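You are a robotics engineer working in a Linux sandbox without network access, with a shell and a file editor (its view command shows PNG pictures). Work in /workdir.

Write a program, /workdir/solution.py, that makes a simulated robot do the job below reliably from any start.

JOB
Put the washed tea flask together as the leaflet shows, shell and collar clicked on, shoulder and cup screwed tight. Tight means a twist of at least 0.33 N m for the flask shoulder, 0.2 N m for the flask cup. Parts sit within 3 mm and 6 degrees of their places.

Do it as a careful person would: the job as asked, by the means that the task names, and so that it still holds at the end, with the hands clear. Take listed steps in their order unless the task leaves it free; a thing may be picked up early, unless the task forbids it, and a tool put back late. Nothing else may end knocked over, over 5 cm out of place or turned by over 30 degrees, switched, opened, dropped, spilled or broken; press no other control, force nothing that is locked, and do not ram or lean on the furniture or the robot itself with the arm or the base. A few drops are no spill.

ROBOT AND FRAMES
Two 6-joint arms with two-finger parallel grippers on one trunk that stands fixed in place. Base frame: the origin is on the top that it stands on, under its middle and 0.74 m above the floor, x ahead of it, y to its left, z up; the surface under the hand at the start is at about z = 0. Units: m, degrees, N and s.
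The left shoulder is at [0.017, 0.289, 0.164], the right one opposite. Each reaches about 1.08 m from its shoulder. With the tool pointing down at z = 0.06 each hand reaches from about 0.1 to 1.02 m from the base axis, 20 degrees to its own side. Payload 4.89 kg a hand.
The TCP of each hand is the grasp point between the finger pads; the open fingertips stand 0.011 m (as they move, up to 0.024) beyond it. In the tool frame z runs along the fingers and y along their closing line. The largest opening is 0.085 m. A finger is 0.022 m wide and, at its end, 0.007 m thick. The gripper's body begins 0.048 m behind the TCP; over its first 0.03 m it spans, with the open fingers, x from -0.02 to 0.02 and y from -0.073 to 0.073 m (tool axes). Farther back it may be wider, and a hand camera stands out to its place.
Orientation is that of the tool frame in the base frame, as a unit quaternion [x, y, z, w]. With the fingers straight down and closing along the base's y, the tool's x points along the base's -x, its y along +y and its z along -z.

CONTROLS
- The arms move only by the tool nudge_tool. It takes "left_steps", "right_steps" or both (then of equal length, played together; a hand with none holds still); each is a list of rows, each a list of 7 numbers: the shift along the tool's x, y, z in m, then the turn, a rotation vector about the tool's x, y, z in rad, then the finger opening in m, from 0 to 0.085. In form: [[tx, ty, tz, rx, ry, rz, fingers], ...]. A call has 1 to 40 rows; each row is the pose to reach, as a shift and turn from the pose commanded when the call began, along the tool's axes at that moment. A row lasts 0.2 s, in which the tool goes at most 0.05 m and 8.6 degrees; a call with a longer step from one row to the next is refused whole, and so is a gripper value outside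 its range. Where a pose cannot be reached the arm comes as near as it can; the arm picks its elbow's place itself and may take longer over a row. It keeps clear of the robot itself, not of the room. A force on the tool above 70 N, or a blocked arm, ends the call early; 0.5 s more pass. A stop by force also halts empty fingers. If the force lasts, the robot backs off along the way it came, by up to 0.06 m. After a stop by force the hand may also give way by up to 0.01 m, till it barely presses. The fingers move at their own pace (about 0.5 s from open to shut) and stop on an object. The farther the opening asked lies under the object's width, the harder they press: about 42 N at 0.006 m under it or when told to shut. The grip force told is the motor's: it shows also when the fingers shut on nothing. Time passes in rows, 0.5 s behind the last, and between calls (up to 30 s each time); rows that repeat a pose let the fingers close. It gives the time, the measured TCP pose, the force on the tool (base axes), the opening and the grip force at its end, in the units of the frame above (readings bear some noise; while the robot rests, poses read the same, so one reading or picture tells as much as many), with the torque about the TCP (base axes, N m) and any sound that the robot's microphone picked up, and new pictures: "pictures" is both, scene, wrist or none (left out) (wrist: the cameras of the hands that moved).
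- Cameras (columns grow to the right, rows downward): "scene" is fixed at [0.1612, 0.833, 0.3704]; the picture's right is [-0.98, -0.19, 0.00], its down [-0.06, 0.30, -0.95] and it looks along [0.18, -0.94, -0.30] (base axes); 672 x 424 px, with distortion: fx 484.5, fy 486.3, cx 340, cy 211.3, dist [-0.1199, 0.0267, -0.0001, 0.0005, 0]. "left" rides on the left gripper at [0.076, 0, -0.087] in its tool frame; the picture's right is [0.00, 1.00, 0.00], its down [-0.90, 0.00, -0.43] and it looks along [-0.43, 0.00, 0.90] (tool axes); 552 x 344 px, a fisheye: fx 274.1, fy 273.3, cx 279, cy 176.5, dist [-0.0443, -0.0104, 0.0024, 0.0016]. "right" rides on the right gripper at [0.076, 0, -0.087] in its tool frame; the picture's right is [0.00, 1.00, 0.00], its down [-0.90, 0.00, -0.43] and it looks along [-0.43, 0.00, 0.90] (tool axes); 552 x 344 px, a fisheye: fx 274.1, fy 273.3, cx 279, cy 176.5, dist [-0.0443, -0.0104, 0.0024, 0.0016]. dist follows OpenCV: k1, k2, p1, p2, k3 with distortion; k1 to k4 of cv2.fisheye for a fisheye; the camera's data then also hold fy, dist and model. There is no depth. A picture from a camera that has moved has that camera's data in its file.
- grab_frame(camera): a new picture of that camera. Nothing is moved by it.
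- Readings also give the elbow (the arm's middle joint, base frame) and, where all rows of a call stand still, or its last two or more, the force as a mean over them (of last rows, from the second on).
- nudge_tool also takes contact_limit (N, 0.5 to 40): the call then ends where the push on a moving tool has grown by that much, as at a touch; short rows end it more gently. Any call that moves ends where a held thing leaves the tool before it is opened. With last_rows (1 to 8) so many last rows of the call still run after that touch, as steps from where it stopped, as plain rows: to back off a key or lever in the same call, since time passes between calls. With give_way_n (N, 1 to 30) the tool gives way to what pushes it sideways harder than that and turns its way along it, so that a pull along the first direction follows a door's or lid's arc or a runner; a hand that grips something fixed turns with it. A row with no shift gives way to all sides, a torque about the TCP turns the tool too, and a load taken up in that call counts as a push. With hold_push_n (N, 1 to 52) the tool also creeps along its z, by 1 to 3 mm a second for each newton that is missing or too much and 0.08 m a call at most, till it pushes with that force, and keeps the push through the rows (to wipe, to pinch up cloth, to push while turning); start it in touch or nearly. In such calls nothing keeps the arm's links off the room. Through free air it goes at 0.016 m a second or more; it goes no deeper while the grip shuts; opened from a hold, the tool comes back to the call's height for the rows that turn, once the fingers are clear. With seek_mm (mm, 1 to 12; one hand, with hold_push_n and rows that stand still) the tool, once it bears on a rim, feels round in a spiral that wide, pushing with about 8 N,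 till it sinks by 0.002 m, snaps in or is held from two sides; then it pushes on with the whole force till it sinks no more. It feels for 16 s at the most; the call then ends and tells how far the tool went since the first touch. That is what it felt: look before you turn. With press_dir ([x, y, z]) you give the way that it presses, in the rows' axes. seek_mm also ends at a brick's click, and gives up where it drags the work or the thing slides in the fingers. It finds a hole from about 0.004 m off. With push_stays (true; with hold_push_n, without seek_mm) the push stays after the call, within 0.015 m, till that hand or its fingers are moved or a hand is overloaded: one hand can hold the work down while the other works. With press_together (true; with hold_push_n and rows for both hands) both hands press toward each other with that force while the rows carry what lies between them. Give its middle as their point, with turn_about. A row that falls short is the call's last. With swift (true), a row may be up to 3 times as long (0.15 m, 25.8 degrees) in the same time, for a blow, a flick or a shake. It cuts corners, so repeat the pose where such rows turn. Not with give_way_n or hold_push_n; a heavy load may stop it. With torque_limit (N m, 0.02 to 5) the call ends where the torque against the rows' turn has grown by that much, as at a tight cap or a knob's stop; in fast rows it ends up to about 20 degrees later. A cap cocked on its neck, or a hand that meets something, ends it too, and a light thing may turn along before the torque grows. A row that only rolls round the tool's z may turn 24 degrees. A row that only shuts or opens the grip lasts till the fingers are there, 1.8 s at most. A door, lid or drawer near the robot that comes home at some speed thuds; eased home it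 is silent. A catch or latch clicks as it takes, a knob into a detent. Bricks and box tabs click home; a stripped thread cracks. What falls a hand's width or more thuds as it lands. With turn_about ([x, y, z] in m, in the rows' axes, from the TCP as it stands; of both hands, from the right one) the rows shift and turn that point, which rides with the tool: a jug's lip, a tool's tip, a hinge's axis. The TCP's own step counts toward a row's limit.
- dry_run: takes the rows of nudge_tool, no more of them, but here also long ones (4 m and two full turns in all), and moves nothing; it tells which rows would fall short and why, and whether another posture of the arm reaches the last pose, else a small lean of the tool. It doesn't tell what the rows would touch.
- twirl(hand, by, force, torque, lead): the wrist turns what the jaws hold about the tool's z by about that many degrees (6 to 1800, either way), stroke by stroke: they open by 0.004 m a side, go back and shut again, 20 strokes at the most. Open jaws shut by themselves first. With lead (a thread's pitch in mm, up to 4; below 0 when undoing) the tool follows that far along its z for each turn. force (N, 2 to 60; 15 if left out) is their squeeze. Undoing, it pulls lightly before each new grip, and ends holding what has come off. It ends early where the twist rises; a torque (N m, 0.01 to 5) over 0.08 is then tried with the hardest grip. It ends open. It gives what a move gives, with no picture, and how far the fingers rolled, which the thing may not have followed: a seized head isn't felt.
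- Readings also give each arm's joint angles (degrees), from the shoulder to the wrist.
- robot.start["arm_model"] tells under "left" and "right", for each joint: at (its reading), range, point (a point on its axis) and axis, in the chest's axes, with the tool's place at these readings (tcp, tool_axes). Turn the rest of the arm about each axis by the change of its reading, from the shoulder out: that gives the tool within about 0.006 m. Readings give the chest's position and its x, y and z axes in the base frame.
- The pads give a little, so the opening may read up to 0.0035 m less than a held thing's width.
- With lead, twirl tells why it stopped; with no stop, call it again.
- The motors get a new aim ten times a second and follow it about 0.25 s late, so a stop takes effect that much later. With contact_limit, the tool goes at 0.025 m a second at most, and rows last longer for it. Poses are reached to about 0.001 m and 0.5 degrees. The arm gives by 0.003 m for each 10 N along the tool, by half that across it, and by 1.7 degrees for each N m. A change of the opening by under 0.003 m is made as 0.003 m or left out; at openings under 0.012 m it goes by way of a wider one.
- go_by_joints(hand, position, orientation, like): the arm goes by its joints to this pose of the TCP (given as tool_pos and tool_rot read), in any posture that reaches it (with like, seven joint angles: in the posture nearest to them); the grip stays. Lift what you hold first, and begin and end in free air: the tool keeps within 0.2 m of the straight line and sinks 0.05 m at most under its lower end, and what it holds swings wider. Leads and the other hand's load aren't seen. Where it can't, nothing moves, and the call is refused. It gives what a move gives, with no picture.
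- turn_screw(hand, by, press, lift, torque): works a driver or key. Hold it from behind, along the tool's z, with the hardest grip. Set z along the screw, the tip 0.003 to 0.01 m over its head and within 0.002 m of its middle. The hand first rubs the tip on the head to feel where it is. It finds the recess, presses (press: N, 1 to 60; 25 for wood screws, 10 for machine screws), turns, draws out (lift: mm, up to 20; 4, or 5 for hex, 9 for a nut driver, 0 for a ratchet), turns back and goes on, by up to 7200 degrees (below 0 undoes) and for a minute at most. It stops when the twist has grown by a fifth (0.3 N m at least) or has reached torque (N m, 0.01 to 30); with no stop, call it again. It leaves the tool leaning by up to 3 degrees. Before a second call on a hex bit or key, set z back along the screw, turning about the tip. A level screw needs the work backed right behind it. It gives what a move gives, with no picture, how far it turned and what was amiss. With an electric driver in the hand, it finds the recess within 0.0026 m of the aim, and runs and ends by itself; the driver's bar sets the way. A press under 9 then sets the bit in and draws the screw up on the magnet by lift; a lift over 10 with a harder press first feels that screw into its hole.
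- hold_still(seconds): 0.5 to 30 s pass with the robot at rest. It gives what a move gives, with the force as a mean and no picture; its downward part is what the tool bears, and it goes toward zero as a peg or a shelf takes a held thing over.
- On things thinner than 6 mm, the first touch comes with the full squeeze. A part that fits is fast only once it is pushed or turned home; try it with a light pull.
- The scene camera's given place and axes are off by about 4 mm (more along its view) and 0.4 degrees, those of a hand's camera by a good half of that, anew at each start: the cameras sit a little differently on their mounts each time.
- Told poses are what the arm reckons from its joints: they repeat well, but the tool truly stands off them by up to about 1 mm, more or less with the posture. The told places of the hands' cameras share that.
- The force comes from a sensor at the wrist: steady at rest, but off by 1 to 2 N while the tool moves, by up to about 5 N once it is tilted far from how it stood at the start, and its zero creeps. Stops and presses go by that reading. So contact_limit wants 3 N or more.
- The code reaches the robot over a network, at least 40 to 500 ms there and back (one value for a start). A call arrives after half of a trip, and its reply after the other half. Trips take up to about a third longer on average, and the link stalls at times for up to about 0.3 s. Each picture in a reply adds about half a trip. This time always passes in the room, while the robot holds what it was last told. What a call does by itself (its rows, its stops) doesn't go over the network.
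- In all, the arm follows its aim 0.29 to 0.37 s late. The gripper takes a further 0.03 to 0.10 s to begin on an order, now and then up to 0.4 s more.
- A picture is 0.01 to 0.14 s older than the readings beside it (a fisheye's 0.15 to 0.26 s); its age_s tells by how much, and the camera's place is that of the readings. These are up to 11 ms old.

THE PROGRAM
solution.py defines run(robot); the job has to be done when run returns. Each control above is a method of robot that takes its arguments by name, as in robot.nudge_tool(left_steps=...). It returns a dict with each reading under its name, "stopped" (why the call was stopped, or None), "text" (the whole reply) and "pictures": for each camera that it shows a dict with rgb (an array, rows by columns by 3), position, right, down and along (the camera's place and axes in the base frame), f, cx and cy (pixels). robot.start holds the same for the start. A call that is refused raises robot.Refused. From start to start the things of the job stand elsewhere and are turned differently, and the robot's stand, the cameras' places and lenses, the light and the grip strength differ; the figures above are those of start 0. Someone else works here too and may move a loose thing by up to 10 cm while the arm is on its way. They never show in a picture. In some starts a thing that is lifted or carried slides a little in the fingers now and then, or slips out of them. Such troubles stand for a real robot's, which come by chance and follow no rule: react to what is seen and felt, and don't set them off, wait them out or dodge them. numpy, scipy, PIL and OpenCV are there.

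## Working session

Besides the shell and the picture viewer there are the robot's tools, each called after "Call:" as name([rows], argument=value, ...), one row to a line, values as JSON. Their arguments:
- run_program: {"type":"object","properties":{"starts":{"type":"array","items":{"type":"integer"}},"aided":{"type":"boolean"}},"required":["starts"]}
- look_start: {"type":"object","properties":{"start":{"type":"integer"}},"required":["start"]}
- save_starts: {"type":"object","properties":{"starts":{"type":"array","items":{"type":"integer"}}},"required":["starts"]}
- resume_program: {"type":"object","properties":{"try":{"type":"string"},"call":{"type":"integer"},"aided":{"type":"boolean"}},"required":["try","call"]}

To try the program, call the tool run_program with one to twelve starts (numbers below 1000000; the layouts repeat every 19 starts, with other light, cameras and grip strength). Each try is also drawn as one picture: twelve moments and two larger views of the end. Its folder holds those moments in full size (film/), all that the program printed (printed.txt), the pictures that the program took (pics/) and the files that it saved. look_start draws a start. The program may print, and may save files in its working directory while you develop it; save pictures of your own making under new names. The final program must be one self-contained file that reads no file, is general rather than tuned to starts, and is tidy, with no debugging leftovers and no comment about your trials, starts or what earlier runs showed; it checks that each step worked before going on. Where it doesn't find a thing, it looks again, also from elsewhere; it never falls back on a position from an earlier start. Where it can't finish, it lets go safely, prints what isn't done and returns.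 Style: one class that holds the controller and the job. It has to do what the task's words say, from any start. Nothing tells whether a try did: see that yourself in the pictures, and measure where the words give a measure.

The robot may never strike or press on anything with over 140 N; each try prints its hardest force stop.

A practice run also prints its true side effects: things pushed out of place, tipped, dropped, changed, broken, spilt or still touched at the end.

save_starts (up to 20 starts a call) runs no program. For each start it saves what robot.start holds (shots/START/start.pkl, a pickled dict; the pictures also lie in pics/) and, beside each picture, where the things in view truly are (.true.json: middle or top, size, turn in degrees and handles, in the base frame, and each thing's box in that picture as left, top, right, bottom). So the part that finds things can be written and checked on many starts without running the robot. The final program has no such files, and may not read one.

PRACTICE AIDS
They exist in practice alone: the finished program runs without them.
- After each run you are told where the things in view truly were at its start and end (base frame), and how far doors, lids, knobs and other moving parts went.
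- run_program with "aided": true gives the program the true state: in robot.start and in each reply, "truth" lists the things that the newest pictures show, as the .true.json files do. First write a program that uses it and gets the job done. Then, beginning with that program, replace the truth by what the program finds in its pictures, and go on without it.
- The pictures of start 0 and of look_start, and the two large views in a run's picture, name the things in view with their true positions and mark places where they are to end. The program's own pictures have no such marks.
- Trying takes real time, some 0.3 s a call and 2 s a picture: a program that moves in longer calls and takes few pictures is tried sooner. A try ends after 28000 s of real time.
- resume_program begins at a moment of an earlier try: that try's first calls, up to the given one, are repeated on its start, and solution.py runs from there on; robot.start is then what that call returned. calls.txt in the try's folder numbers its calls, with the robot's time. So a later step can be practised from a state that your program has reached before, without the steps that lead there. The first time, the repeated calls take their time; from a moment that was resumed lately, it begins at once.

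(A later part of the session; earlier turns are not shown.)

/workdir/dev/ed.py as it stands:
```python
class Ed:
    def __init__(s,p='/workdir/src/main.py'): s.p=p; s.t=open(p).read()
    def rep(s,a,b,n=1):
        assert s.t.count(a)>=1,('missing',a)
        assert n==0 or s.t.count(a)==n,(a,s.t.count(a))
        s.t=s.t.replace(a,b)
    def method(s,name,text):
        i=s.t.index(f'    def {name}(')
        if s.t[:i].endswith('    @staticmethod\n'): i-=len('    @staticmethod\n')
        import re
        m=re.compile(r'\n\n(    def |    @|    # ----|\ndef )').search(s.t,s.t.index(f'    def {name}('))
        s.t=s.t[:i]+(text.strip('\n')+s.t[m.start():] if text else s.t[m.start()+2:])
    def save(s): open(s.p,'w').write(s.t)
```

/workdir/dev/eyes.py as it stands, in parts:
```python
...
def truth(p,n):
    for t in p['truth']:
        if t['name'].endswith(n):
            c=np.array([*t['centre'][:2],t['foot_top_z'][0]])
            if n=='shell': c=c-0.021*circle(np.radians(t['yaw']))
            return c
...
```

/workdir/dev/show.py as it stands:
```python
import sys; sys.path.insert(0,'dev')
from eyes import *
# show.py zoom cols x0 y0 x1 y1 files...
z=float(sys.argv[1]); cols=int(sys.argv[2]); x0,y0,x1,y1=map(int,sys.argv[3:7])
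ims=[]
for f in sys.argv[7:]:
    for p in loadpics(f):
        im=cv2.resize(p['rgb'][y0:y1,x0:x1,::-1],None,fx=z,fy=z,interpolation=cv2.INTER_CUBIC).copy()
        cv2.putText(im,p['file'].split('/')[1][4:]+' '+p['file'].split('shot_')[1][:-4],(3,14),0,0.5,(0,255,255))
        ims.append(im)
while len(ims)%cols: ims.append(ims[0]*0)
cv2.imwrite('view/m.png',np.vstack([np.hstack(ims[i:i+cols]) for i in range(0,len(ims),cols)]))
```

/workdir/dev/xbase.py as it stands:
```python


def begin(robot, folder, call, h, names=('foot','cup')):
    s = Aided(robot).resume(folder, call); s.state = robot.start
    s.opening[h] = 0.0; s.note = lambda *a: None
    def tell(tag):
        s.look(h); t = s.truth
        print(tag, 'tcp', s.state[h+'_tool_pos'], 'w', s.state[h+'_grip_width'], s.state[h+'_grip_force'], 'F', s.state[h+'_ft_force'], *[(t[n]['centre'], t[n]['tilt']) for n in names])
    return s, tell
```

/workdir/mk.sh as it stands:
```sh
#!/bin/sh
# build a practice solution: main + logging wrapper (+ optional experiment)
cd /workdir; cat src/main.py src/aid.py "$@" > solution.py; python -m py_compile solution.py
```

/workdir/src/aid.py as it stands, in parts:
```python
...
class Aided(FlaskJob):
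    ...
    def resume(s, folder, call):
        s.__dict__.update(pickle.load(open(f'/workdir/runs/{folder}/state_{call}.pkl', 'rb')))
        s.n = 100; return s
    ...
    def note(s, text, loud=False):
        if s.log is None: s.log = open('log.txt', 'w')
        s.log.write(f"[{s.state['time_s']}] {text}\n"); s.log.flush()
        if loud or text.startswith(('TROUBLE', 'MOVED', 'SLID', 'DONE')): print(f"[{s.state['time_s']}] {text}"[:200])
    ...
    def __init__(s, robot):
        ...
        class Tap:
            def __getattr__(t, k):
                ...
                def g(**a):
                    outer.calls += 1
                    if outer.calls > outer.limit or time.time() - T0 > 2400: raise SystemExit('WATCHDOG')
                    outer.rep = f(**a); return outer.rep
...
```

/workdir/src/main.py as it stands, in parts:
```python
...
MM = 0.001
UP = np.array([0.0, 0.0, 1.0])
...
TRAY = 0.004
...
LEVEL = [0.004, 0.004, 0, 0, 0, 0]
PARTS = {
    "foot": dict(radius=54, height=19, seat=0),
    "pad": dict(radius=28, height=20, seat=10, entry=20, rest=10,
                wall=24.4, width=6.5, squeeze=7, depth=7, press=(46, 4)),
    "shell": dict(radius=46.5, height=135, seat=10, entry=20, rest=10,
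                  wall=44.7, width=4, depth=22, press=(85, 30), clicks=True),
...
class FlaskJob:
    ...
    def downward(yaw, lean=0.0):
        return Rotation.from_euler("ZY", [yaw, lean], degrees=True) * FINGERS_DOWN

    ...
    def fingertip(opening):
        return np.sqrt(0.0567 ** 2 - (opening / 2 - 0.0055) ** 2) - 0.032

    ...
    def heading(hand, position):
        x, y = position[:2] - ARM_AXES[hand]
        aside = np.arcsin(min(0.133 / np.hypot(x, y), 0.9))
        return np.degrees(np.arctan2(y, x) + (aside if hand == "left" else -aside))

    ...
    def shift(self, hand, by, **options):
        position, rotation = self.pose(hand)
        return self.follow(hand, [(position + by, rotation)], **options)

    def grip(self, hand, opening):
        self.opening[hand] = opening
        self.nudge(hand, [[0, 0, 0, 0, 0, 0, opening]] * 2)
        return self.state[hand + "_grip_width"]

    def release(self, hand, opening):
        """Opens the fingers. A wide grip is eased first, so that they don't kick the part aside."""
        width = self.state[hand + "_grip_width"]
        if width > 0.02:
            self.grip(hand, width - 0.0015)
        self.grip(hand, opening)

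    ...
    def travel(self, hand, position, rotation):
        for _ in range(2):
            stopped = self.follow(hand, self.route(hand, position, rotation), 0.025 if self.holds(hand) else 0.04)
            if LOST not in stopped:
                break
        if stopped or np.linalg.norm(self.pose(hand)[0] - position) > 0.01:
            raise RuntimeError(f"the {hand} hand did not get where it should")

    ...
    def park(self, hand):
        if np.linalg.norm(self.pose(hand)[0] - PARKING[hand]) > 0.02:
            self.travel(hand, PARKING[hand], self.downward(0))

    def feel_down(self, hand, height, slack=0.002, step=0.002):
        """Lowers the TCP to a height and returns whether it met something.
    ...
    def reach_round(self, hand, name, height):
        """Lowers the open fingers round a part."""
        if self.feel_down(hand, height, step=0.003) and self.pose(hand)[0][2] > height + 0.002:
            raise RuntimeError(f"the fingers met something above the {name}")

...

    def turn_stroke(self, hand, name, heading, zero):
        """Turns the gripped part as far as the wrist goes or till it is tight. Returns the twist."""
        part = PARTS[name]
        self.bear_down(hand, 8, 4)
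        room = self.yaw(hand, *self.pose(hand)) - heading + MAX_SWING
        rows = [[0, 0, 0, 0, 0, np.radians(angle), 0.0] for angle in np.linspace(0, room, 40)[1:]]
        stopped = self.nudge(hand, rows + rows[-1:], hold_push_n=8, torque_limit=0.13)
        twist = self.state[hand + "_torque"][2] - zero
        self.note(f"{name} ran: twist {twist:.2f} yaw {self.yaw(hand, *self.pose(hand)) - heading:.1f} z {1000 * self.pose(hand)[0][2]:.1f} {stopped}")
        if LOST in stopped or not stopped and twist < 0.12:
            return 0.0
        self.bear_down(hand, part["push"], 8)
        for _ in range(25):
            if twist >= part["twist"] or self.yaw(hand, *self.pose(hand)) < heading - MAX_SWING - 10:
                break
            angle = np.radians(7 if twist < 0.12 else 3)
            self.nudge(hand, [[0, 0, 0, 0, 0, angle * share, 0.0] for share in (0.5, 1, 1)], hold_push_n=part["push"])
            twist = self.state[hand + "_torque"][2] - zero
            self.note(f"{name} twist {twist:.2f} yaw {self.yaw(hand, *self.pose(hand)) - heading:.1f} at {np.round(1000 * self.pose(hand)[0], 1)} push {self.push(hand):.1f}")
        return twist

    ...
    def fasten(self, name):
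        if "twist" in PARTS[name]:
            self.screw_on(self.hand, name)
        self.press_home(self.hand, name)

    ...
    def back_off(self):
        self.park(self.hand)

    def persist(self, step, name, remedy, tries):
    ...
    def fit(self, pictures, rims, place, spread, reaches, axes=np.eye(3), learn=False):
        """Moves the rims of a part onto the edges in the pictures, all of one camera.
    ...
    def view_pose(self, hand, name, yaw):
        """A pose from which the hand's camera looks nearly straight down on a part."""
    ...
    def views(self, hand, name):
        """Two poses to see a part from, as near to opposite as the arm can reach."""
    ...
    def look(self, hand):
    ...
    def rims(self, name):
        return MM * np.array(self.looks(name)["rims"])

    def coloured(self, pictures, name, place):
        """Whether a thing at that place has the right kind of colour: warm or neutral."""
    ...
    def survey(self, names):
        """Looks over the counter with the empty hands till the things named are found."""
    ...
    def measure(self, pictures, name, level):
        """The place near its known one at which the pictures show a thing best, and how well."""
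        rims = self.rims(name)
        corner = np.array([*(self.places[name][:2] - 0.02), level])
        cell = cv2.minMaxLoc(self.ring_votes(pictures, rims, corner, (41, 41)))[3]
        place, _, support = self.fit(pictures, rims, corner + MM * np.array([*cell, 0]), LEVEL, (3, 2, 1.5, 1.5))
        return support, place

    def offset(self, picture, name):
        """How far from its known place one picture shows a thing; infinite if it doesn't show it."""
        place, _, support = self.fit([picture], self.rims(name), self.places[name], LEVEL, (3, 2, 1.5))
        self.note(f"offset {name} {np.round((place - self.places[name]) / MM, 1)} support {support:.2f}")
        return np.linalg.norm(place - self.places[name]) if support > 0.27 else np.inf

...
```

Call:
resume_program(try="035_start124", call=84, aided=true)

```text
start 124: the program ran to its end; ended at 177 s after 14 calls; force stops 0; side effects: teaflask pad is still touched; picture: runs/036_start124/film.png
truly, at the start (base frame, m): flask foot middle [0.318, 0.003, 0.01], turned -79.0 degrees; liner pad middle [0.224, 0.175, 0.014], turned 175.0 degrees; flask liner middle [0.415, 0.144, 0.097], turned -125.0 degrees; neck seal middle [0.329, 0.246, 0.01], turned -52.0 degrees; tea strainer middle [0.369, 0.399, 0.035], turned -132.0 degrees; flask cork middle [0.253, 0.391, 0.02], turned 98.0 degrees; flask shell middle [0.385, -0.183, 0.072], turned 156.0 degrees; flask shoulder middle [0.221, -0.159, 0.039], turned -91.0 degrees; pouring collar middle [0.203, -0.274, 0.012], turned -91.0 degrees; flask cup middle [0.296, -0.354, 0.039], turned -179.0 degrees; tea flask leaflet middle [0.641, 0.003, 0.133], turned -88.0 degrees; grey draining tray middle [0.35, 0.265, 0.007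], turned -90.0 degrees; grey draining tray middle [0.304, -0.246, 0.006], turned -91.0 degrees
truly, at the end (base frame, m): flask foot middle [0.318, 0.003, 0.01], turned -79.0 degrees; liner pad middle [0.32, 0.002, 0.026], turned 171.0 degrees; flask liner middle [0.415, 0.144, 0.097], turned -124.0 degrees; neck seal middle [0.329, 0.246, 0.01], turned -52.0 degrees; tea strainer middle [0.369, 0.399, 0.035], turned -132.0 degrees; flask cork middle [0.253, 0.391, 0.02], turned 98.0 degrees; flask shell middle [0.385, -0.183, 0.072], turned 156.0 degrees; flask shoulder middle [0.221, -0.159, 0.039], turned -91.0 degrees; pouring collar middle [0.203, -0.274, 0.012], turned -91.0 degrees; flask cup middle [0.296, -0.354, 0.039], turned -179.0 degrees; grey draining tray middle [0.304, -0.246, 0.006], turned -91.0 degrees; grey draining tray middle [0.35, 0.265, 0.007], turned -90.0 degrees; tea flask leaflet middle [0.641, 0.003, 0.133], turned -88.0 degrees
start tcp [0.319, -0.0217, 0.0554] w 0.0064 35.4 F [-0.6, 0.2, 0.1] ([0.318, 0.003, 0.01], 0) ([0.319, 0.002, 0.028], 2)
3 tcp [0.3192, -0.0219, 0.0549] w 0.0064 35.1 F [-0.7, -0.2, 3.1] ([0.318, 0.003, 0.01], 0) ([0.319, 0.002, 0.028], 3)
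6 tcp [0.3194, -0.0221, 0.0547] w 0.0064 35.0 F [-0.9, -0.1, 5.5] ([0.318, 0.003, 0.01], 0) ([0.32, 0.002, 0.028], 3)
10 tcp [0.3196, -0.0222, 0.0531] w 0.0067 35.3 F [-0.9, -1.0, 7.8] ([0.318, 0.003, 0.01], 0) ([0.32, 0.002, 0.027], 6)
16 tcp [0.3199, -0.0223, 0.0482] w 0.0072 35.2 F [-1.3, 0.0, 10.6] ([0.318, 0.003, 0.01], 0) ([0.32, 0.002, 0.026], 14)
```

```bash
cd /workdir && cat > dev/x1.py <<'E'
def run(robot):
    h = 'left'; s, tell = begin(robot, '035_start124', 42, h, ('foot','pad'))
    tell('start')
    s.grip(h, 0.016); tell('open')
    s.shift(h, 0.02 * UP, step=0.01); tell('up')
    s.places['foot'] = np.array([0.3183, 0.003, 0])
    s.travel(h, *s.view_pose(h, 'foot', 0)); tell('view')
E
./mk.sh dev/xbase.py dev/x1.py
```

```text
(no output)
```

Call:
resume_program(try="035_start124", call=84, aided=true)

```text
start 124: the program ran to its end; ended at 172 s after 11 calls; force stops 0; side effects: none; picture: runs/037_start124/film.png
truly, at the start (base frame, m): flask foot middle [0.318, 0.003, 0.01], turned -79.0 degrees; liner pad middle [0.224, 0.175, 0.014], turned 175.0 degrees; flask liner middle [0.415, 0.144, 0.097], turned -125.0 degrees; neck seal middle [0.329, 0.246, 0.01], turned -52.0 degrees; tea strainer middle [0.369, 0.399, 0.035], turned -132.0 degrees; flask cork middle [0.253, 0.391, 0.02], turned 98.0 degrees; flask shell middle [0.385, -0.183, 0.072], turned 156.0 degrees; flask shoulder middle [0.221, -0.159, 0.039], turned -91.0 degrees; pouring collar middle [0.203, -0.274, 0.012], turned -91.0 degrees; flask cup middle [0.296, -0.354, 0.039], turned -179.0 degrees; tea flask leaflet middle [0.641, 0.003, 0.133], turned -88.0 degrees; grey draining tray middle [0.35, 0.265, 0.007], turned -90.0 degrees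; grey draining tray middle [0.304, -0.246, 0.006], turned -91.0 degrees
truly, at the end (base frame, m): flask foot middle [0.318, 0.003, 0.01], turned -79.0 degrees; liner pad middle [0.318, 0.004, 0.02], turned 171.0 degrees; flask liner middle [0.415, 0.144, 0.097], turned -124.0 degrees; neck seal middle [0.329, 0.246, 0.01], turned -52.0 degrees; tea strainer middle [0.369, 0.399, 0.035], turned -132.0 degrees; flask cork middle [0.253, 0.391, 0.02], turned 98.0 degrees; flask shell middle [0.385, -0.183, 0.072], turned 156.0 degrees; flask shoulder middle [0.221, -0.159, 0.039], turned -91.0 degrees; pouring collar middle [0.203, -0.274, 0.012], turned -91.0 degrees; flask cup middle [0.296, -0.354, 0.039], turned -179.0 degrees; grey draining tray middle [0.304, -0.246, 0.006], turned -91.0 degrees; tea flask leaflet middle [0.641, 0.003, 0.133], turned -88.0 degrees; grey draining tray middle [0.35, 0.265, 0.007], turned -90.0 degrees
start tcp [0.319, -0.0217, 0.0554] w 0.0064 35.4 F [-0.6, 0.2, 0.1] ([0.318, 0.003, 0.01], 0) ([0.319, 0.002, 0.028], 2)
open tcp [0.319, -0.0217, 0.0554] w 0.0159 0.0 F [-0.5, 0.0, 0.4] ([0.318, 0.003, 0.01], 0) ([0.318, 0.004, 0.02], 0)
up tcp [0.3188, -0.0214, 0.0758] w 0.0159 0.0 F [-0.3, 0.0, -0.4] ([0.318, 0.003, 0.01], 0) ([0.318, 0.004, 0.02], 0)
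view tcp [0.3577, 0.003, 0.1088] w 0.0159 0.0 F [-1.4, 0.0, 0.4] ([0.318, 0.003, 0.01], 0) ([0.318, 0.004, 0.02], 0)
```

```bash
cd /workdir && python - <<'E'
import sys; sys.path.insert(0,'dev')
from ed import Ed
e=Ed()
e.rep('''seat=10, entry=20, rest=10,
                wall=24.4''','''seat=10, entry=20, rest=16,
                wall=24.4''')
e.rep("self.feel_down(hand, home - 0.007, 0.01)","self.feel_down(hand, home - 0.009, 0.012)")
e.method('release','''    def release(self, hand, opening):
        """Opens the fingers, a wide grip by small steps, so that they don't drag the part aside."""
        width = self.state[hand + "_grip_width"]
        if width > 0.02:
            for ease in (-0.0045, -0.001, 0.0025, 0.006):
                self.grip(hand, width + ease)
        self.grip(hand, opening)
''')
e.method('back_off','''    def back_off(self):
        """Clears the flask for another try. The pad, which nothing holds yet, is lifted and set on afresh."""
        self.park(self.hand)
        if self.built[-1] == "pad":
            self.places[self.built.pop()] = self.places["foot"].copy()
            self.persist(self.put_on, "pad", self.start_afresh, 3)
''')
e.method('locate','''    def levels(self, name):
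        """The heights at which a thing may stand near its known place: on the counter, a tray or the flask."""
        if name == "foot":
            return [0.0]
        if np.linalg.norm((self.places[name] - self.places["foot"])[:2]) < 0.03:
            return MM * np.linspace(PARTS[name]["seat"], PARTS[name]["rest"], 3)
        return [TRAY, 0.0]

    def locate(self, hand, name):
        """Measures the place of a thing from two sides, and searches for it if it has gone."""
        for _ in range(4):
            pictures = []
            for pose in self.views(hand, name):
                self.travel(hand, *pose)
                pictures.append(self.look(hand))
            if not pictures:
                break
            fits = [self.measure(pictures, name, level) for level in self.levels(name)]
            support, place = max(fits, key=lambda fit: fit[0] + 0.05 * (fit[1][2] > TRAY / 2))
            self.note(f"located {name} support {[round(float(f[0]), 2) for f in fits]} by {np.round((place - self.places[name]) / MM, 1)}")
            if support > 0.33 and self.coloured(pictures, name, place):
                self.places[name] = self.fit(pictures, self.rims(name), place, LEVEL, (2, 1.5, 1.5), learn=True)[0]
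                if all(self.offset(picture, name) < 0.0015 for picture in pictures):
                    return
            self.survey([name])
        raise RuntimeError(f"the {name} cannot be made out")
''')
e.rep('''        self.locate(hand, name, np.linspace(part["seat"], part["rest"], 3) * MM)
''','''        self.locate(hand, name)
''')
e.rep('''        part = PARTS[name]
        self.places[name] = self.places["foot"] + part["rest"] * MM * UP
''','''        self.places[name] = self.places["foot"] + PARTS[name]["rest"] * MM * UP
''')
e.save()
E
cat > dev/x1.py <<'E'
def run(robot):
    h = 'left'; s = Aided(robot).resume('033_start124', 42); s.state = robot.start; s.limit = 250
    s.opening[h] = 0.046; s.built.append('pad'); s.places.pop('pad'); s.hand = h
    s.look(h); print(s.truth['foot']['centre'], s.truth['pad']['centre'], s.truth['pad']['tilt'])
    s.back_off()
    s.fasten('pad')
    s.look(h); print(s.truth['foot']['centre'], s.truth['pad']['centre'], s.truth['pad']['tilt'])
E
./mk.sh dev/xbase.py dev/x1.py
```

```text
(no output)
```

Call:
resume_program(try="033_start124", call=91, aided=true)

```text
start 124: the program crashed; ended at 579 s after 208 calls; force stops 0; side effects: none; picture: runs/038_start124/film.png
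truly, at the start (base frame, m): flask foot middle [0.318, 0.003, 0.01], turned -79.0 degrees; liner pad middle [0.224, 0.175, 0.014], turned 175.0 degrees; flask liner middle [0.415, 0.144, 0.097], turned -125.0 degrees; neck seal middle [0.329, 0.246, 0.01], turned -52.0 degrees; tea strainer middle [0.369, 0.399, 0.035], turned -132.0 degrees; flask cork middle [0.253, 0.391, 0.02], turned 98.0 degrees; flask shell middle [0.385, -0.183, 0.072], turned 156.0 degrees; flask shoulder middle [0.221, -0.159, 0.039], turned -91.0 degrees; pouring collar middle [0.203, -0.274, 0.012], turned -91.0 degrees; flask cup middle [0.296, -0.354, 0.039], turned -179.0 degrees; tea flask leaflet middle [0.641, 0.003, 0.133], turned -88.0 degrees; grey draining tray middle [0.35, 0.265, 0.007], turned -90.0 degrees; grey draining tray middle [0.304, -0.246, 0.006], turned -91.0 degrees
truly, at the end (base frame, m): flask foot middle [0.319, -0.001, 0.01], turned -79.0 degrees; liner pad middle [0.322, -0.009, 0.026], turned 163.0 degrees; flask liner middle [0.415, 0.144, 0.097], turned -124.0 degrees; neck seal middle [0.329, 0.246, 0.01], turned -52.0 degrees; tea strainer middle [0.369, 0.399, 0.035], turned -132.0 degrees; flask cork middle [0.253, 0.391, 0.02], turned 98.0 degrees; flask shell middle [0.385, -0.183, 0.072], turned 156.0 degrees; flask shoulder middle [0.221, -0.159, 0.039], turned -91.0 degrees; pouring collar middle [0.203, -0.274, 0.012], turned -91.0 degrees; flask cup middle [0.296, -0.354, 0.039], turned -179.0 degrees; grey draining tray middle [0.35, 0.265, 0.007], turned -90.0 degrees; grey draining tray middle [0.304, -0.246, 0.006], turned -91.0 degrees
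[175.8] MOVED foot [0.318, 0.003, 0.01] -> [0.319, -0.002, 0.01] tilt 0 (run_)
[0.319, -0.002, 0.01] [0.321, -0.012, 0.026] 13
[226.7] TROUBLE the fingers closed to 0.000 m, which is not the pad
[227.9] MOVED pad [0.321, -0.012, 0.026] -> [0.322, -0.009, 0.026] tilt 13 (start_afresh_)
[227.9] TRUTH pad [0.322, -0.009, 0.026] tilt 13
[454.0] TROUBLE the pad is nowhere to be seen
[458.2] TRUTH pad [0.322, -0.009, 0.026] tilt 13
WATCHDOG
```

```bash
cd /workdir && head -30 runs/038_start124/log.txt | cut -c1-170; python dev/show.py 2.2 3 130 40 430 280 'runs/038_start124/shot_10[2-7]*'
```

```text
[175.8] MOVED foot [0.318, 0.003, 0.01] -> [0.319, -0.002, 0.01] tilt 0 (run_)
[175.8] shot 101 run_
[187.6] shot 102 locate_foot
[196.2] shot 103 locate_foot
[196.2] located foot support [0.66] by [ 0.4 -4.5  0. ]
[196.2] offset foot [ 0.1 -0.  -0. ] support 0.63
[196.2] offset foot [-0.1  0.  -0. ] support 0.73
[196.2] locate error right foot [-0.2  0.9  0. ] mount [ 0.2  2.  -0.8 -0.7  4.3 -1. ]
[200.5] shot 104 locate_pad
[209.2] shot 105 locate_pad
[209.2] located pad support [0.37, 0.45, 0.46] by [  2.4 -14.2  16. ]
[209.2] offset pad [ 0.  -0.3  0. ] support 0.51
[209.2] offset pad [-0.1  0.4 -0. ] support 0.49
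[209.2] locate error right pad [-0.1  1.2  8. ] mount [ 0.2  2.  -0.8 -0.7  4.3 -1. ]
[220.9] shot 106 pick_pad
[220.9] offset pad [ 0.1 -0.4 -0. ] support 0.39
[226.7] TROUBLE the fingers closed to 0.000 m, which is not the pad
[227.9] MOVED pad [0.321, -0.012, 0.026] -> [0.322, -0.009, 0.026] tilt 13 (start_afresh_)
[227.9] shot 107 start_afresh_
[227.9] TRUTH pad [0.322, -0.009, 0.026] tilt 13
[227.9] afresh call 74
[236.8] shot 108 survey_
[241.1] shot 109 survey_
[245.5] shot 110 survey_
[251.1] shot 111 survey_
[256.9] shot 112 survey_
[262.6] shot 113 survey_
[270.9] shot 114 survey_
[275.3] shot 115 survey_
[279.6] shot 116 survey_
```

View /workdir/view/m.png

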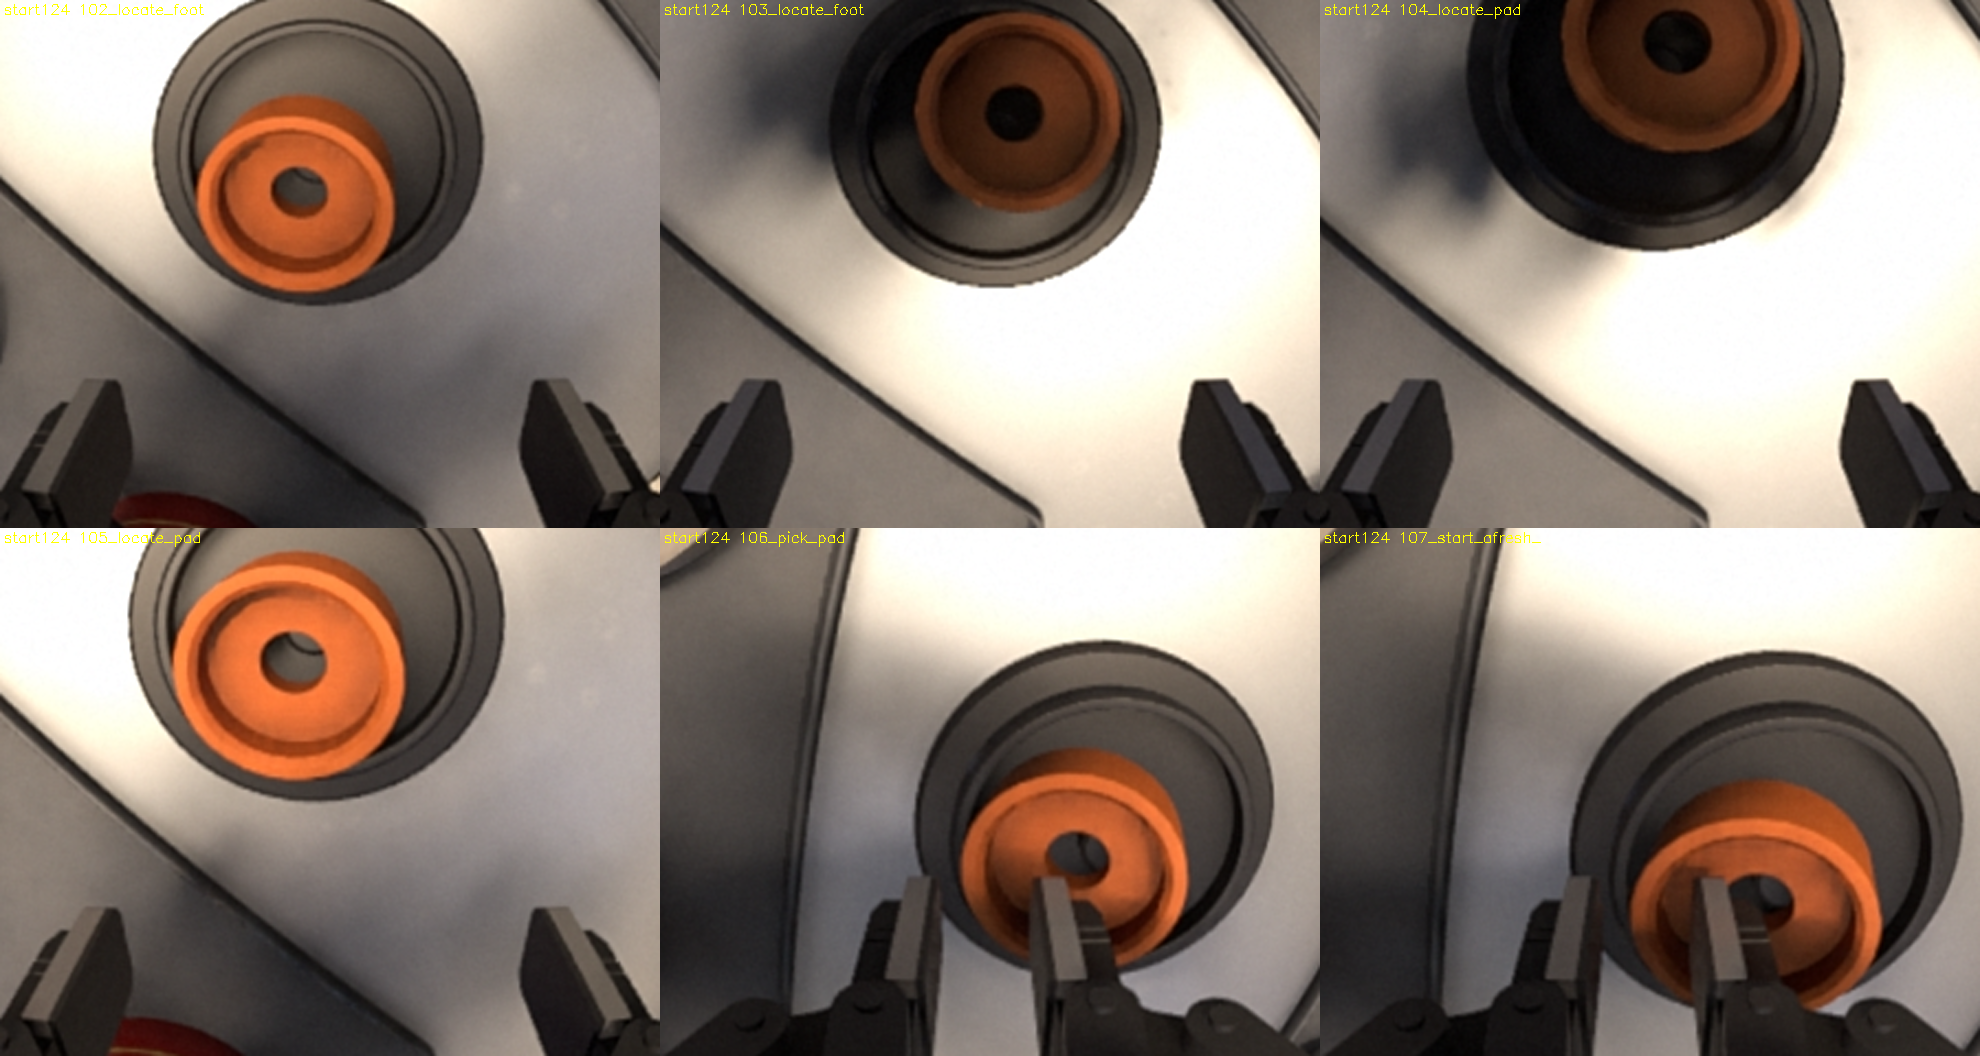

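```bash
cd /workdir && python - <<'E'
import sys; sys.path.insert(0,'dev')
from ed import Ed
e=Ed()
e.method('back_off','''    def back_off(self):
        self.park(self.hand)
        self.locate(self.hand, "foot")
        if self.built[-1] == "pad":
            self.centre_pad(self.hand)
''')
e.rep('''    def turn_stroke(self''','''    def centre_pad(self, hand):
        """Pushes a pad that lies askew on the foot over the peg, by closing the fingers round it twice."""
        width = 2 * PARTS["pad"]["radius"] * MM
        position = self.places["foot"] + (PARTS["foot"]["height"] * MM + self.fingertip(width)) * UP
        self.grip(hand, 0.085)
        for turn in (45, -45):
            self.travel(hand, position + 0.02 * UP, self.downward(self.heading(hand, position) + turn))
            self.reach_round(hand, "pad", position[2])
            self.grip(hand, width + 0.001)
            self.grip(hand, 0.085)
            self.shift(hand, 0.03 * UP, step=0.01)

    def turn_stroke(self''')
e.save()
E
./mk.sh dev/xbase.py dev/x1.py
```

```text
(no output)
```

Call:
resume_program(try="033_start124", call=91, aided=true)

```text
start 124: the program ran to its end; ended at 236 s after 31 calls; force stops 0; side effects: none; picture: runs/039_start124/film.png
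truly, at the start (base frame, m): flask foot middle [0.318, 0.003, 0.01], turned -79.0 degrees; liner pad middle [0.224, 0.175, 0.014], turned 175.0 degrees; flask liner middle [0.415, 0.144, 0.097], turned -125.0 degrees; neck seal middle [0.329, 0.246, 0.01], turned -52.0 degrees; tea strainer middle [0.369, 0.399, 0.035], turned -132.0 degrees; flask cork middle [0.253, 0.391, 0.02], turned 98.0 degrees; flask shell middle [0.385, -0.183, 0.072], turned 156.0 degrees; flask shoulder middle [0.221, -0.159, 0.039], turned -91.0 degrees; pouring collar middle [0.203, -0.274, 0.012], turned -91.0 degrees; flask cup middle [0.296, -0.354, 0.039], turned -179.0 degrees; tea flask leaflet middle [0.641, 0.003, 0.133], turned -88.0 degrees; grey draining tray middle [0.35, 0.265, 0.007], turned -90.0 degrees; grey draining tray middle [0.304, -0.246, 0.006], turned -91.0 degrees
truly, at the end (base frame, m): flask foot middle [0.319, -0.002, 0.01], turned -79.0 degrees; liner pad middle [0.319, -0.002, 0.02], turned 168.0 degrees; flask liner middle [0.415, 0.144, 0.097], turned -124.0 degrees; neck seal middle [0.329, 0.246, 0.01], turned -52.0 degrees; tea strainer middle [0.369, 0.399, 0.035], turned -132.0 degrees; flask cork middle [0.253, 0.391, 0.02], turned 98.0 degrees; flask shell middle [0.385, -0.183, 0.072], turned 156.0 degrees; flask shoulder middle [0.221, -0.159, 0.039], turned -91.0 degrees; pouring collar middle [0.203, -0.274, 0.012], turned -91.0 degrees; flask cup middle [0.296, -0.354, 0.039], turned -179.0 degrees; grey draining tray middle [0.304, -0.246, 0.006], turned -91.0 degrees; grey draining tray middle [0.35, 0.265, 0.007], turned -90.0 degrees; tea flask leaflet middle [0.641, 0.003, 0.133], turned -88.0 degrees
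[175.8] MOVED foot [0.318, 0.003, 0.01] -> [0.319, -0.002, 0.01] tilt 0 (run_)
[0.319, -0.002, 0.01] [0.321, -0.012, 0.026] 13
[0.319, -0.002, 0.01] [0.319, -0.002, 0.02] 0
```

```bash
cd /workdir && sed -i 's/time.time() - T0 > 2400/time.time() - T0 > 1500/' src/aid.py && ./mk.sh
```

```text
(no output)
```

Call:
run_program(starts=[136,126,127,128,129,130], aided=true)

```text
start 136: the program ran to its end; ended at 854 s after 554 calls; force stops 0; side effects: none; picture: runs/040_start136/film.png
truly, at the start (base frame, m): flask foot middle [0.251, -0.074, 0.01], turned -86.0 degrees; liner pad middle [0.192, 0.072, 0.014], turned 10.0 degrees; flask liner middle [0.315, 0.13, 0.097], turned 48.0 degrees; neck seal middle [0.19, 0.288, 0.01], turned 132.0 degrees; tea strainer middle [0.264, 0.29, 0.035], turned 53.0 degrees; flask cork middle [0.191, 0.216, 0.02], turned -164.0 degrees; flask shell middle [0.394, -0.225, 0.072], turned -158.0 degrees; flask shoulder middle [0.215, -0.24, 0.039], turned -90.0 degrees; pouring collar middle [0.2, -0.355, 0.012], turned -90.0 degrees; flask cup middle [0.324, -0.431, 0.039], turned 175.0 degrees; tea flask leaflet middle [0.594, -0.058, 0.133], turned -91.0 degrees; grey draining tray middle [0.3, -0.325, 0.006], turned -90.0 degrees; grey draining tray middle [0.3, 0.165, 0.007], turned -90.0 degrees
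truly, at the end (base frame, m): flask foot middle [0.251, -0.074, 0.01], turned -86.0 degrees; flask liner middle [0.251, -0.075, 0.112], turned 45.0 degrees; neck seal middle [0.191, 0.287, 0.01], turned 131.0 degrees; tea strainer middle [0.264, 0.29, 0.035], turned 53.0 degrees; flask cork middle [0.191, 0.216, 0.02], turned -164.0 degrees; flask shell middle [0.23, -0.075, 0.078], turned -178.0 degrees; flask shoulder middle [0.215, -0.24, 0.039], turned -90.0 degrees; pouring collar middle [0.2, -0.355, 0.012], turned -90.0 degrees; flask cup middle [0.324, -0.431, 0.039], turned 175.0 degrees; grey draining tray middle [0.3, -0.325, 0.006], turned -90.0 degrees; grey draining tray middle [0.3, 0.165, 0.007], turned -90.0 degrees; purple towel middle [0.245, 0.588, 0.015], its own corners [[0.296, 0.549, 0.001], [0.268, 0.641, 0.001], [0.164, 0.679, 0.002], [0.206, 0.432, 0.012]], 44% lying open
[374.2] TROUBLE the fingers closed to 0.038 m, which is not the seal
[375.3] TRUTH seal [0.19, 0.288, 0.01] tilt 0
[493.9] TROUBLE the seal slipped out of the fingers
[494.9] TRUTH seal [0.191, 0.288, 0.01] tilt 0
[614.0] TROUBLE the fingers closed to 0.039 m, which is not the seal
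[615.0] TRUTH seal [0.191, 0.288, 0.01] tilt 0
[731.1] TROUBLE the seal slipped out of the fingers
[732.2] TRUTH seal [0.191, 0.288, 0.01] tilt 0
[849.5] TROUBLE the seal slipped out of the fingers
Stopped because the seal slipped out of the fingers. Not fitted: seal, shoulder, collar, strainer, cork, cup.

start 126: the program crashed; ended at 1414 s after 772 calls; force stops 0; side effects: none; picture: runs/040_start126/film.png
truly, at the start (base frame, m): flask foot middle [0.36, -0.072, 0.01], turned -95.0 degrees; liner pad middle [0.289, 0.057, 0.014], turned -135.0 degrees; flask liner middle [0.504, -0.072, 0.093], turned -170.0 degrees; neck seal middle [0.342, 0.15, 0.01], turned -90.0 degrees; tea strainer middle [0.357, 0.24, 0.035], turned 35.0 degrees; flask cork middle [0.288, 0.24, 0.02], turned 149.0 degrees; flask shell middle [0.424, -0.287, 0.072], turned -98.0 degrees; flask shoulder middle [0.295, -0.238, 0.039], turned -98.0 degrees; pouring collar middle [0.264, -0.351, 0.012], turned -98.0 degrees; flask cup middle [0.38, -0.45, 0.039], turned 63.0 degrees; tea flask leaflet middle [0.685, -0.08, 0.133], turned -90.0 degrees; grey draining tray middle [0.4, 0.165, 0.007], turned -90.0 degrees; grey draining tray middle [0.368, -0.334, 0.006], turned -98.0 degrees
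truly, at the end (base frame, m): flask foot middle [0.36, -0.072, 0.01], turned -95.0 degrees; liner pad middle [0.36, -0.071, 0.02], turned -137.0 degrees; flask liner middle [0.504, -0.072, 0.093], turned -170.0 degrees; neck seal middle [0.342, 0.15, 0.01], turned -90.0 degrees; tea strainer middle [0.357, 0.24, 0.035], turned 35.0 degrees; flask cork middle [0.288, 0.24, 0.02], turned 149.0 degrees; flask shell middle [0.424, -0.287, 0.072], turned -98.0 degrees; flask shoulder middle [0.295, -0.238, 0.039], turned -98.0 degrees; pouring collar middle [0.264, -0.351, 0.012], turned -98.0 degrees; flask cup middle [0.38, -0.45, 0.039], turned 63.0 degrees; grey draining tray middle [0.368, -0.334, 0.006], turned -98.0 degrees; grey draining tray middle [0.4, 0.165, 0.007], turned -90.0 degrees; purple towel middle [0.345, 0.588, 0.015], its own corners [[0.396, 0.549, 0.001], [0.367, 0.641, 0.001], [0.263, 0.679, 0.002], [0.306, 0.433, 0.012]], 44% lying open; tea flask leaflet middle [0.685, -0.08, 0.133], turned -90.0 degrees
[644.0] TROUBLE the foot cannot be made out
[647.3] TRUTH shell [0.424, -0.287, 0.072] tilt 0
[1206.4] TROUBLE the foot cannot be made out
[1209.9] TRUTH shell [0.424, -0.287, 0.072] tilt 0
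WATCHDOG

start 127: the program ran to its end; ended at 995 s after 588 calls; force stops 0; side effects: none; picture: runs/040_start127/film.png
truly, at the start (base frame, m): flask foot middle [0.295, 0.02, 0.01], turned -90.0 degrees; liner pad middle [0.26, 0.165, 0.014], turned -90.0 degrees; flask liner middle [0.35, 0.146, 0.097], turned -109.0 degrees; neck seal middle [0.378, 0.342, 0.01], turned 112.0 degrees; tea strainer middle [0.296, 0.33, 0.035], turned 25.0 degrees; flask cork middle [0.341, 0.27, 0.02], turned 1.0 degrees; flask shell middle [0.4, -0.171, 0.072], turned -90.0 degrees; flask shoulder middle [0.265, -0.14, 0.039], turned -90.0 degrees; pouring collar middle [0.25, -0.255, 0.012], turned -90.0 degrees; flask cup middle [0.325, -0.347, 0.039], turned -112.0 degrees; grey draining tray middle [0.35, 0.265, 0.007], turned -90.0 degrees; tea flask leaflet middle [0.647, 0.019, 0.133], turned -89.0 degrees; grey draining tray middle [0.35, -0.225, 0.006], turned -90.0 degrees
truly, at the end (base frame, m): flask foot middle [0.295, 0.02, 0.01], turned -90.0 degrees; liner pad middle [0.295, 0.019, 0.02], turned -103.0 degrees; flask liner middle [0.35, 0.146, 0.097], turned -109.0 degrees; neck seal middle [0.378, 0.342, 0.01], turned 112.0 degrees; tea strainer middle [0.296, 0.33, 0.035], turned 25.0 degrees; flask cork middle [0.341, 0.27, 0.02], turned 1.0 degrees; flask shell middle [0.556, -0.278, 0.043], turned -110.0 degrees; flask shoulder middle [0.265, -0.14, 0.039], turned -90.0 degrees; pouring collar middle [0.25, -0.255, 0.012], turned -90.0 degrees; flask cup middle [0.325, -0.347, 0.039], turned -112.0 degrees; grey draining tray middle [0.35, 0.265, 0.007], turned -90.0 degrees; grey draining tray middle [0.35,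 -0.225, 0.006], turned -90.0 degrees
[200.2] TROUBLE the shell slipped out of the fingers
[201.3] TRUTH shell [0.556, -0.278, 0.043] tilt 96
[397.2] TROUBLE the shell is nowhere to be seen
[400.9] TRUTH shell [0.556, -0.278, 0.043] tilt 96
[598.2] TROUBLE the shell is nowhere to be seen
[602.1] TRUTH shell [0.556, -0.278, 0.043] tilt 96
[797.0] TROUBLE the shell is nowhere to be seen
[800.6] TRUTH shell [0.556, -0.278, 0.043] tilt 96
[994.9] TROUBLE the shell is nowhere to be seen
Stopped because the shell is nowhere to be seen. Not fitted: shell, liner, seal, shoulder, collar, strainer, cork, cup.

start 128: the program crashed; ended at 1087 s after 629 calls; force stops 0; side effects: teaflask shoulder is still touched; teaflask cup is still touched; teaflask pad does not stay where it was left; picture: runs/040_start128/film.png
truly, at the start (base frame, m): flask foot middle [0.345, 0.063, 0.01], turned -64.0 degrees; liner pad middle [0.296, 0.223, 0.014], turned 47.0 degrees; flask liner middle [0.481, 0.196, 0.097], turned 163.0 degrees; neck seal middle [0.386, 0.331, 0.01], turned 66.0 degrees; tea strainer middle [0.439, 0.416, 0.035], turned -172.0 degrees; flask cork middle [0.302, 0.453, 0.02], turned -85.0 degrees; flask shell middle [0.406, -0.138, 0.072], turned 110.0 degrees; flask shoulder middle [0.27, -0.115, 0.039], turned -95.0 degrees; pouring collar middle [0.246, -0.228, 0.012], turned -95.0 degrees; flask cup middle [0.436, -0.293, 0.039], turned -95.0 degrees; tea flask leaflet middle [0.684, 0.068, 0.133], turned -91.0 degrees; grey draining tray middle [0.4, 0.315, 0.007], turned -90.0 degrees; grey draining tray middle [0.348, -0.207, 0.006], turned -95.0 degrees
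truly, at the end (base frame, m): flask foot middle [0.39, 0.059, 0.018], turned 133.0 degrees; flask liner middle [0.393, 0.042, 0.119], turned -1.0 degrees; tea strainer middle [0.395, 0.028, 0.199], turned 131.0 degrees; flask cork middle [0.396, 0.023, 0.228], turned -136.0 degrees; flask shell middle [0.412, 0.053, 0.086], turned 16.0 degrees; flask shoulder middle [0.394, 0.033, 0.176], turned 115.0 degrees; pouring collar middle [0.395, 0.028, 0.207], turned -156.0 degrees; flask cup middle [0.395, 0.026, 0.219], turned 37.0 degrees; grey draining tray middle [0.4, 0.315, 0.007], turned -90.0 degrees; grey draining tray middle [0.348, -0.207, 0.006], turned -95.0 degrees; tea flask leaflet middle [0.684, 0.068, 0.133], turned -91.0 degrees
[631.9] MOVED foot [0.346, 0.064, 0.01] -> [0.353, 0.057, 0.01] tilt 0 (locate_foot)
WATCHDOG

start 129: the program ran to its end; ended at 1103 s after 624 calls; force stops 0; side effects: none; picture: runs/040_start129/film.png
truly, at the start (base frame, m): flask foot middle [0.304, -0.085, 0.01], turned 8.0 degrees; liner pad middle [0.31, 0.065, 0.014], turned -90.0 degrees; flask liner middle [0.409, 0.038, 0.097], turned -4.0 degrees; neck seal middle [0.394, 0.285, 0.01], turned 27.0 degrees; tea strainer middle [0.46, 0.256, 0.035], turned -23.0 degrees; flask cork middle [0.503, 0.182, 0.02], turned -58.0 degrees; flask shell middle [0.409, -0.311, 0.072], turned -91.0 degrees; flask shoulder middle [0.275, -0.278, 0.039], turned -91.0 degrees; pouring collar middle [0.258, -0.393, 0.012], turned -91.0 degrees; flask cup middle [0.374, -0.436, 0.039], turned 50.0 degrees; grey draining tray middle [0.359, -0.365, 0.006], turned -91.0 degrees; tea flask leaflet middle [0.686, -0.101, 0.133], turned -90.0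 degrees; grey draining tray middle [0.4, 0.165, 0.007], turned -90.0 degrees
truly, at the end (base frame, m): flask foot middle [0.302, -0.073, 0.01], turned -72.0 degrees; flask liner middle [0.303, -0.074, 0.112], turned -83.0 degrees; tea strainer middle [0.302, -0.074, 0.193], turned -16.0 degrees; flask cork middle [0.302, -0.075, 0.223], turned -57.0 degrees; flask shell middle [0.299, -0.052, 0.078], turned 97.0 degrees; flask shoulder middle [0.302, -0.073, 0.17], turned -162.0 degrees; pouring collar middle [0.302, -0.073, 0.202], turned -98.0 degrees; flask cup middle [0.302, -0.073, 0.213], turned -129.0 degrees; grey draining tray middle [0.359, -0.365, 0.006], turned -91.0 degrees; grey draining tray middle [0.4, 0.165, 0.007], turned -90.0 degrees; purple towel middle [0.345, 0.588, 0.015], its own corners [[0.396, 0.549, 0.001], [0.367, 0.641, 0.001], [0.263, 0.679, 0.002], [0.306, 0.433, 0.012]], 44% lying open
[663.5] MOVED foot [0.303, -0.085, 0.01] -> [0.303, -0.082, 0.01] tilt 0 (locate_foot)
[1013.0] MOVED foot [0.303, -0.082, 0.01] -> [0.302, -0.075, 0.01] tilt 0 (locate_cup)
The flask is put together.

start 130: the program crashed; ended at 1167 s after 700 calls; force stops 0; side effects: teaflask cup is still touched; picture: runs/040_start130/film.png
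truly, at the start (base frame, m): flask foot middle [0.361, 0.03, 0.01], turned -93.0 degrees; liner pad middle [0.272, 0.174, 0.014], turned -90.0 degrees; flask liner middle [0.489, 0.008, 0.093], turned 167.0 degrees; neck seal middle [0.306, 0.396, 0.01], turned 20.0 degrees; tea strainer middle [0.312, 0.254, 0.035], turned -136.0 degrees; flask cork middle [0.497, 0.254, 0.02], turned -8.0 degrees; flask shell middle [0.415, -0.181, 0.072], turned 142.0 degrees; flask shoulder middle [0.266, -0.145, 0.039], turned -96.0 degrees; pouring collar middle [0.239, -0.258, 0.012], turned -96.0 degrees; flask cup middle [0.408, -0.358, 0.039], turned -175.0 degrees; grey draining tray middle [0.4, 0.265, 0.007], turned -90.0 degrees; tea flask leaflet middle [0.686, 0.046, 0.133], turned -89.0 degrees; grey draining tray middle [0.341, -0.238, 0.006], turned -96.0 degrees
truly, at the end (base frame, m): flask foot middle [0.365, 0.033, 0.01], turned -172.0 degrees; flask liner middle [0.365, 0.033, 0.111], turned 88.0 degrees; tea strainer middle [0.365, 0.033, 0.193], turned -128.0 degrees; flask cork middle [0.366, 0.033, 0.222], turned -10.0 degrees; flask shell middle [0.36, 0.053, 0.078], turned 103.0 degrees; flask shoulder middle [0.365, 0.033, 0.17], turned -154.0 degrees; pouring collar middle [0.365, 0.033, 0.201], turned -136.0 degrees; flask cup middle [0.365, 0.033, 0.216], turned -99.0 degrees; grey draining tray middle [0.4, 0.265, 0.007], turned -90.0 degrees; tea flask leaflet middle [0.686, 0.046, 0.133], turned -89.0 degrees; grey draining tray middle [0.341, -0.238, 0.006], turned -96.0 degrees
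[352.1] MOVED seal [0.306, 0.396, 0.01] -> [0.307, 0.343, 0.01] tilt 0 (locate_seal)
[694.7] MOVED foot [0.361, 0.03, 0.01] -> [0.365, 0.031, 0.01] tilt 0 (locate_foot)
[818.2] TROUBLE the strainer slipped out of the fingers
[819.2] TRUTH strainer [0.312, 0.256, 0.035] tilt 0
WATCHDOG
```

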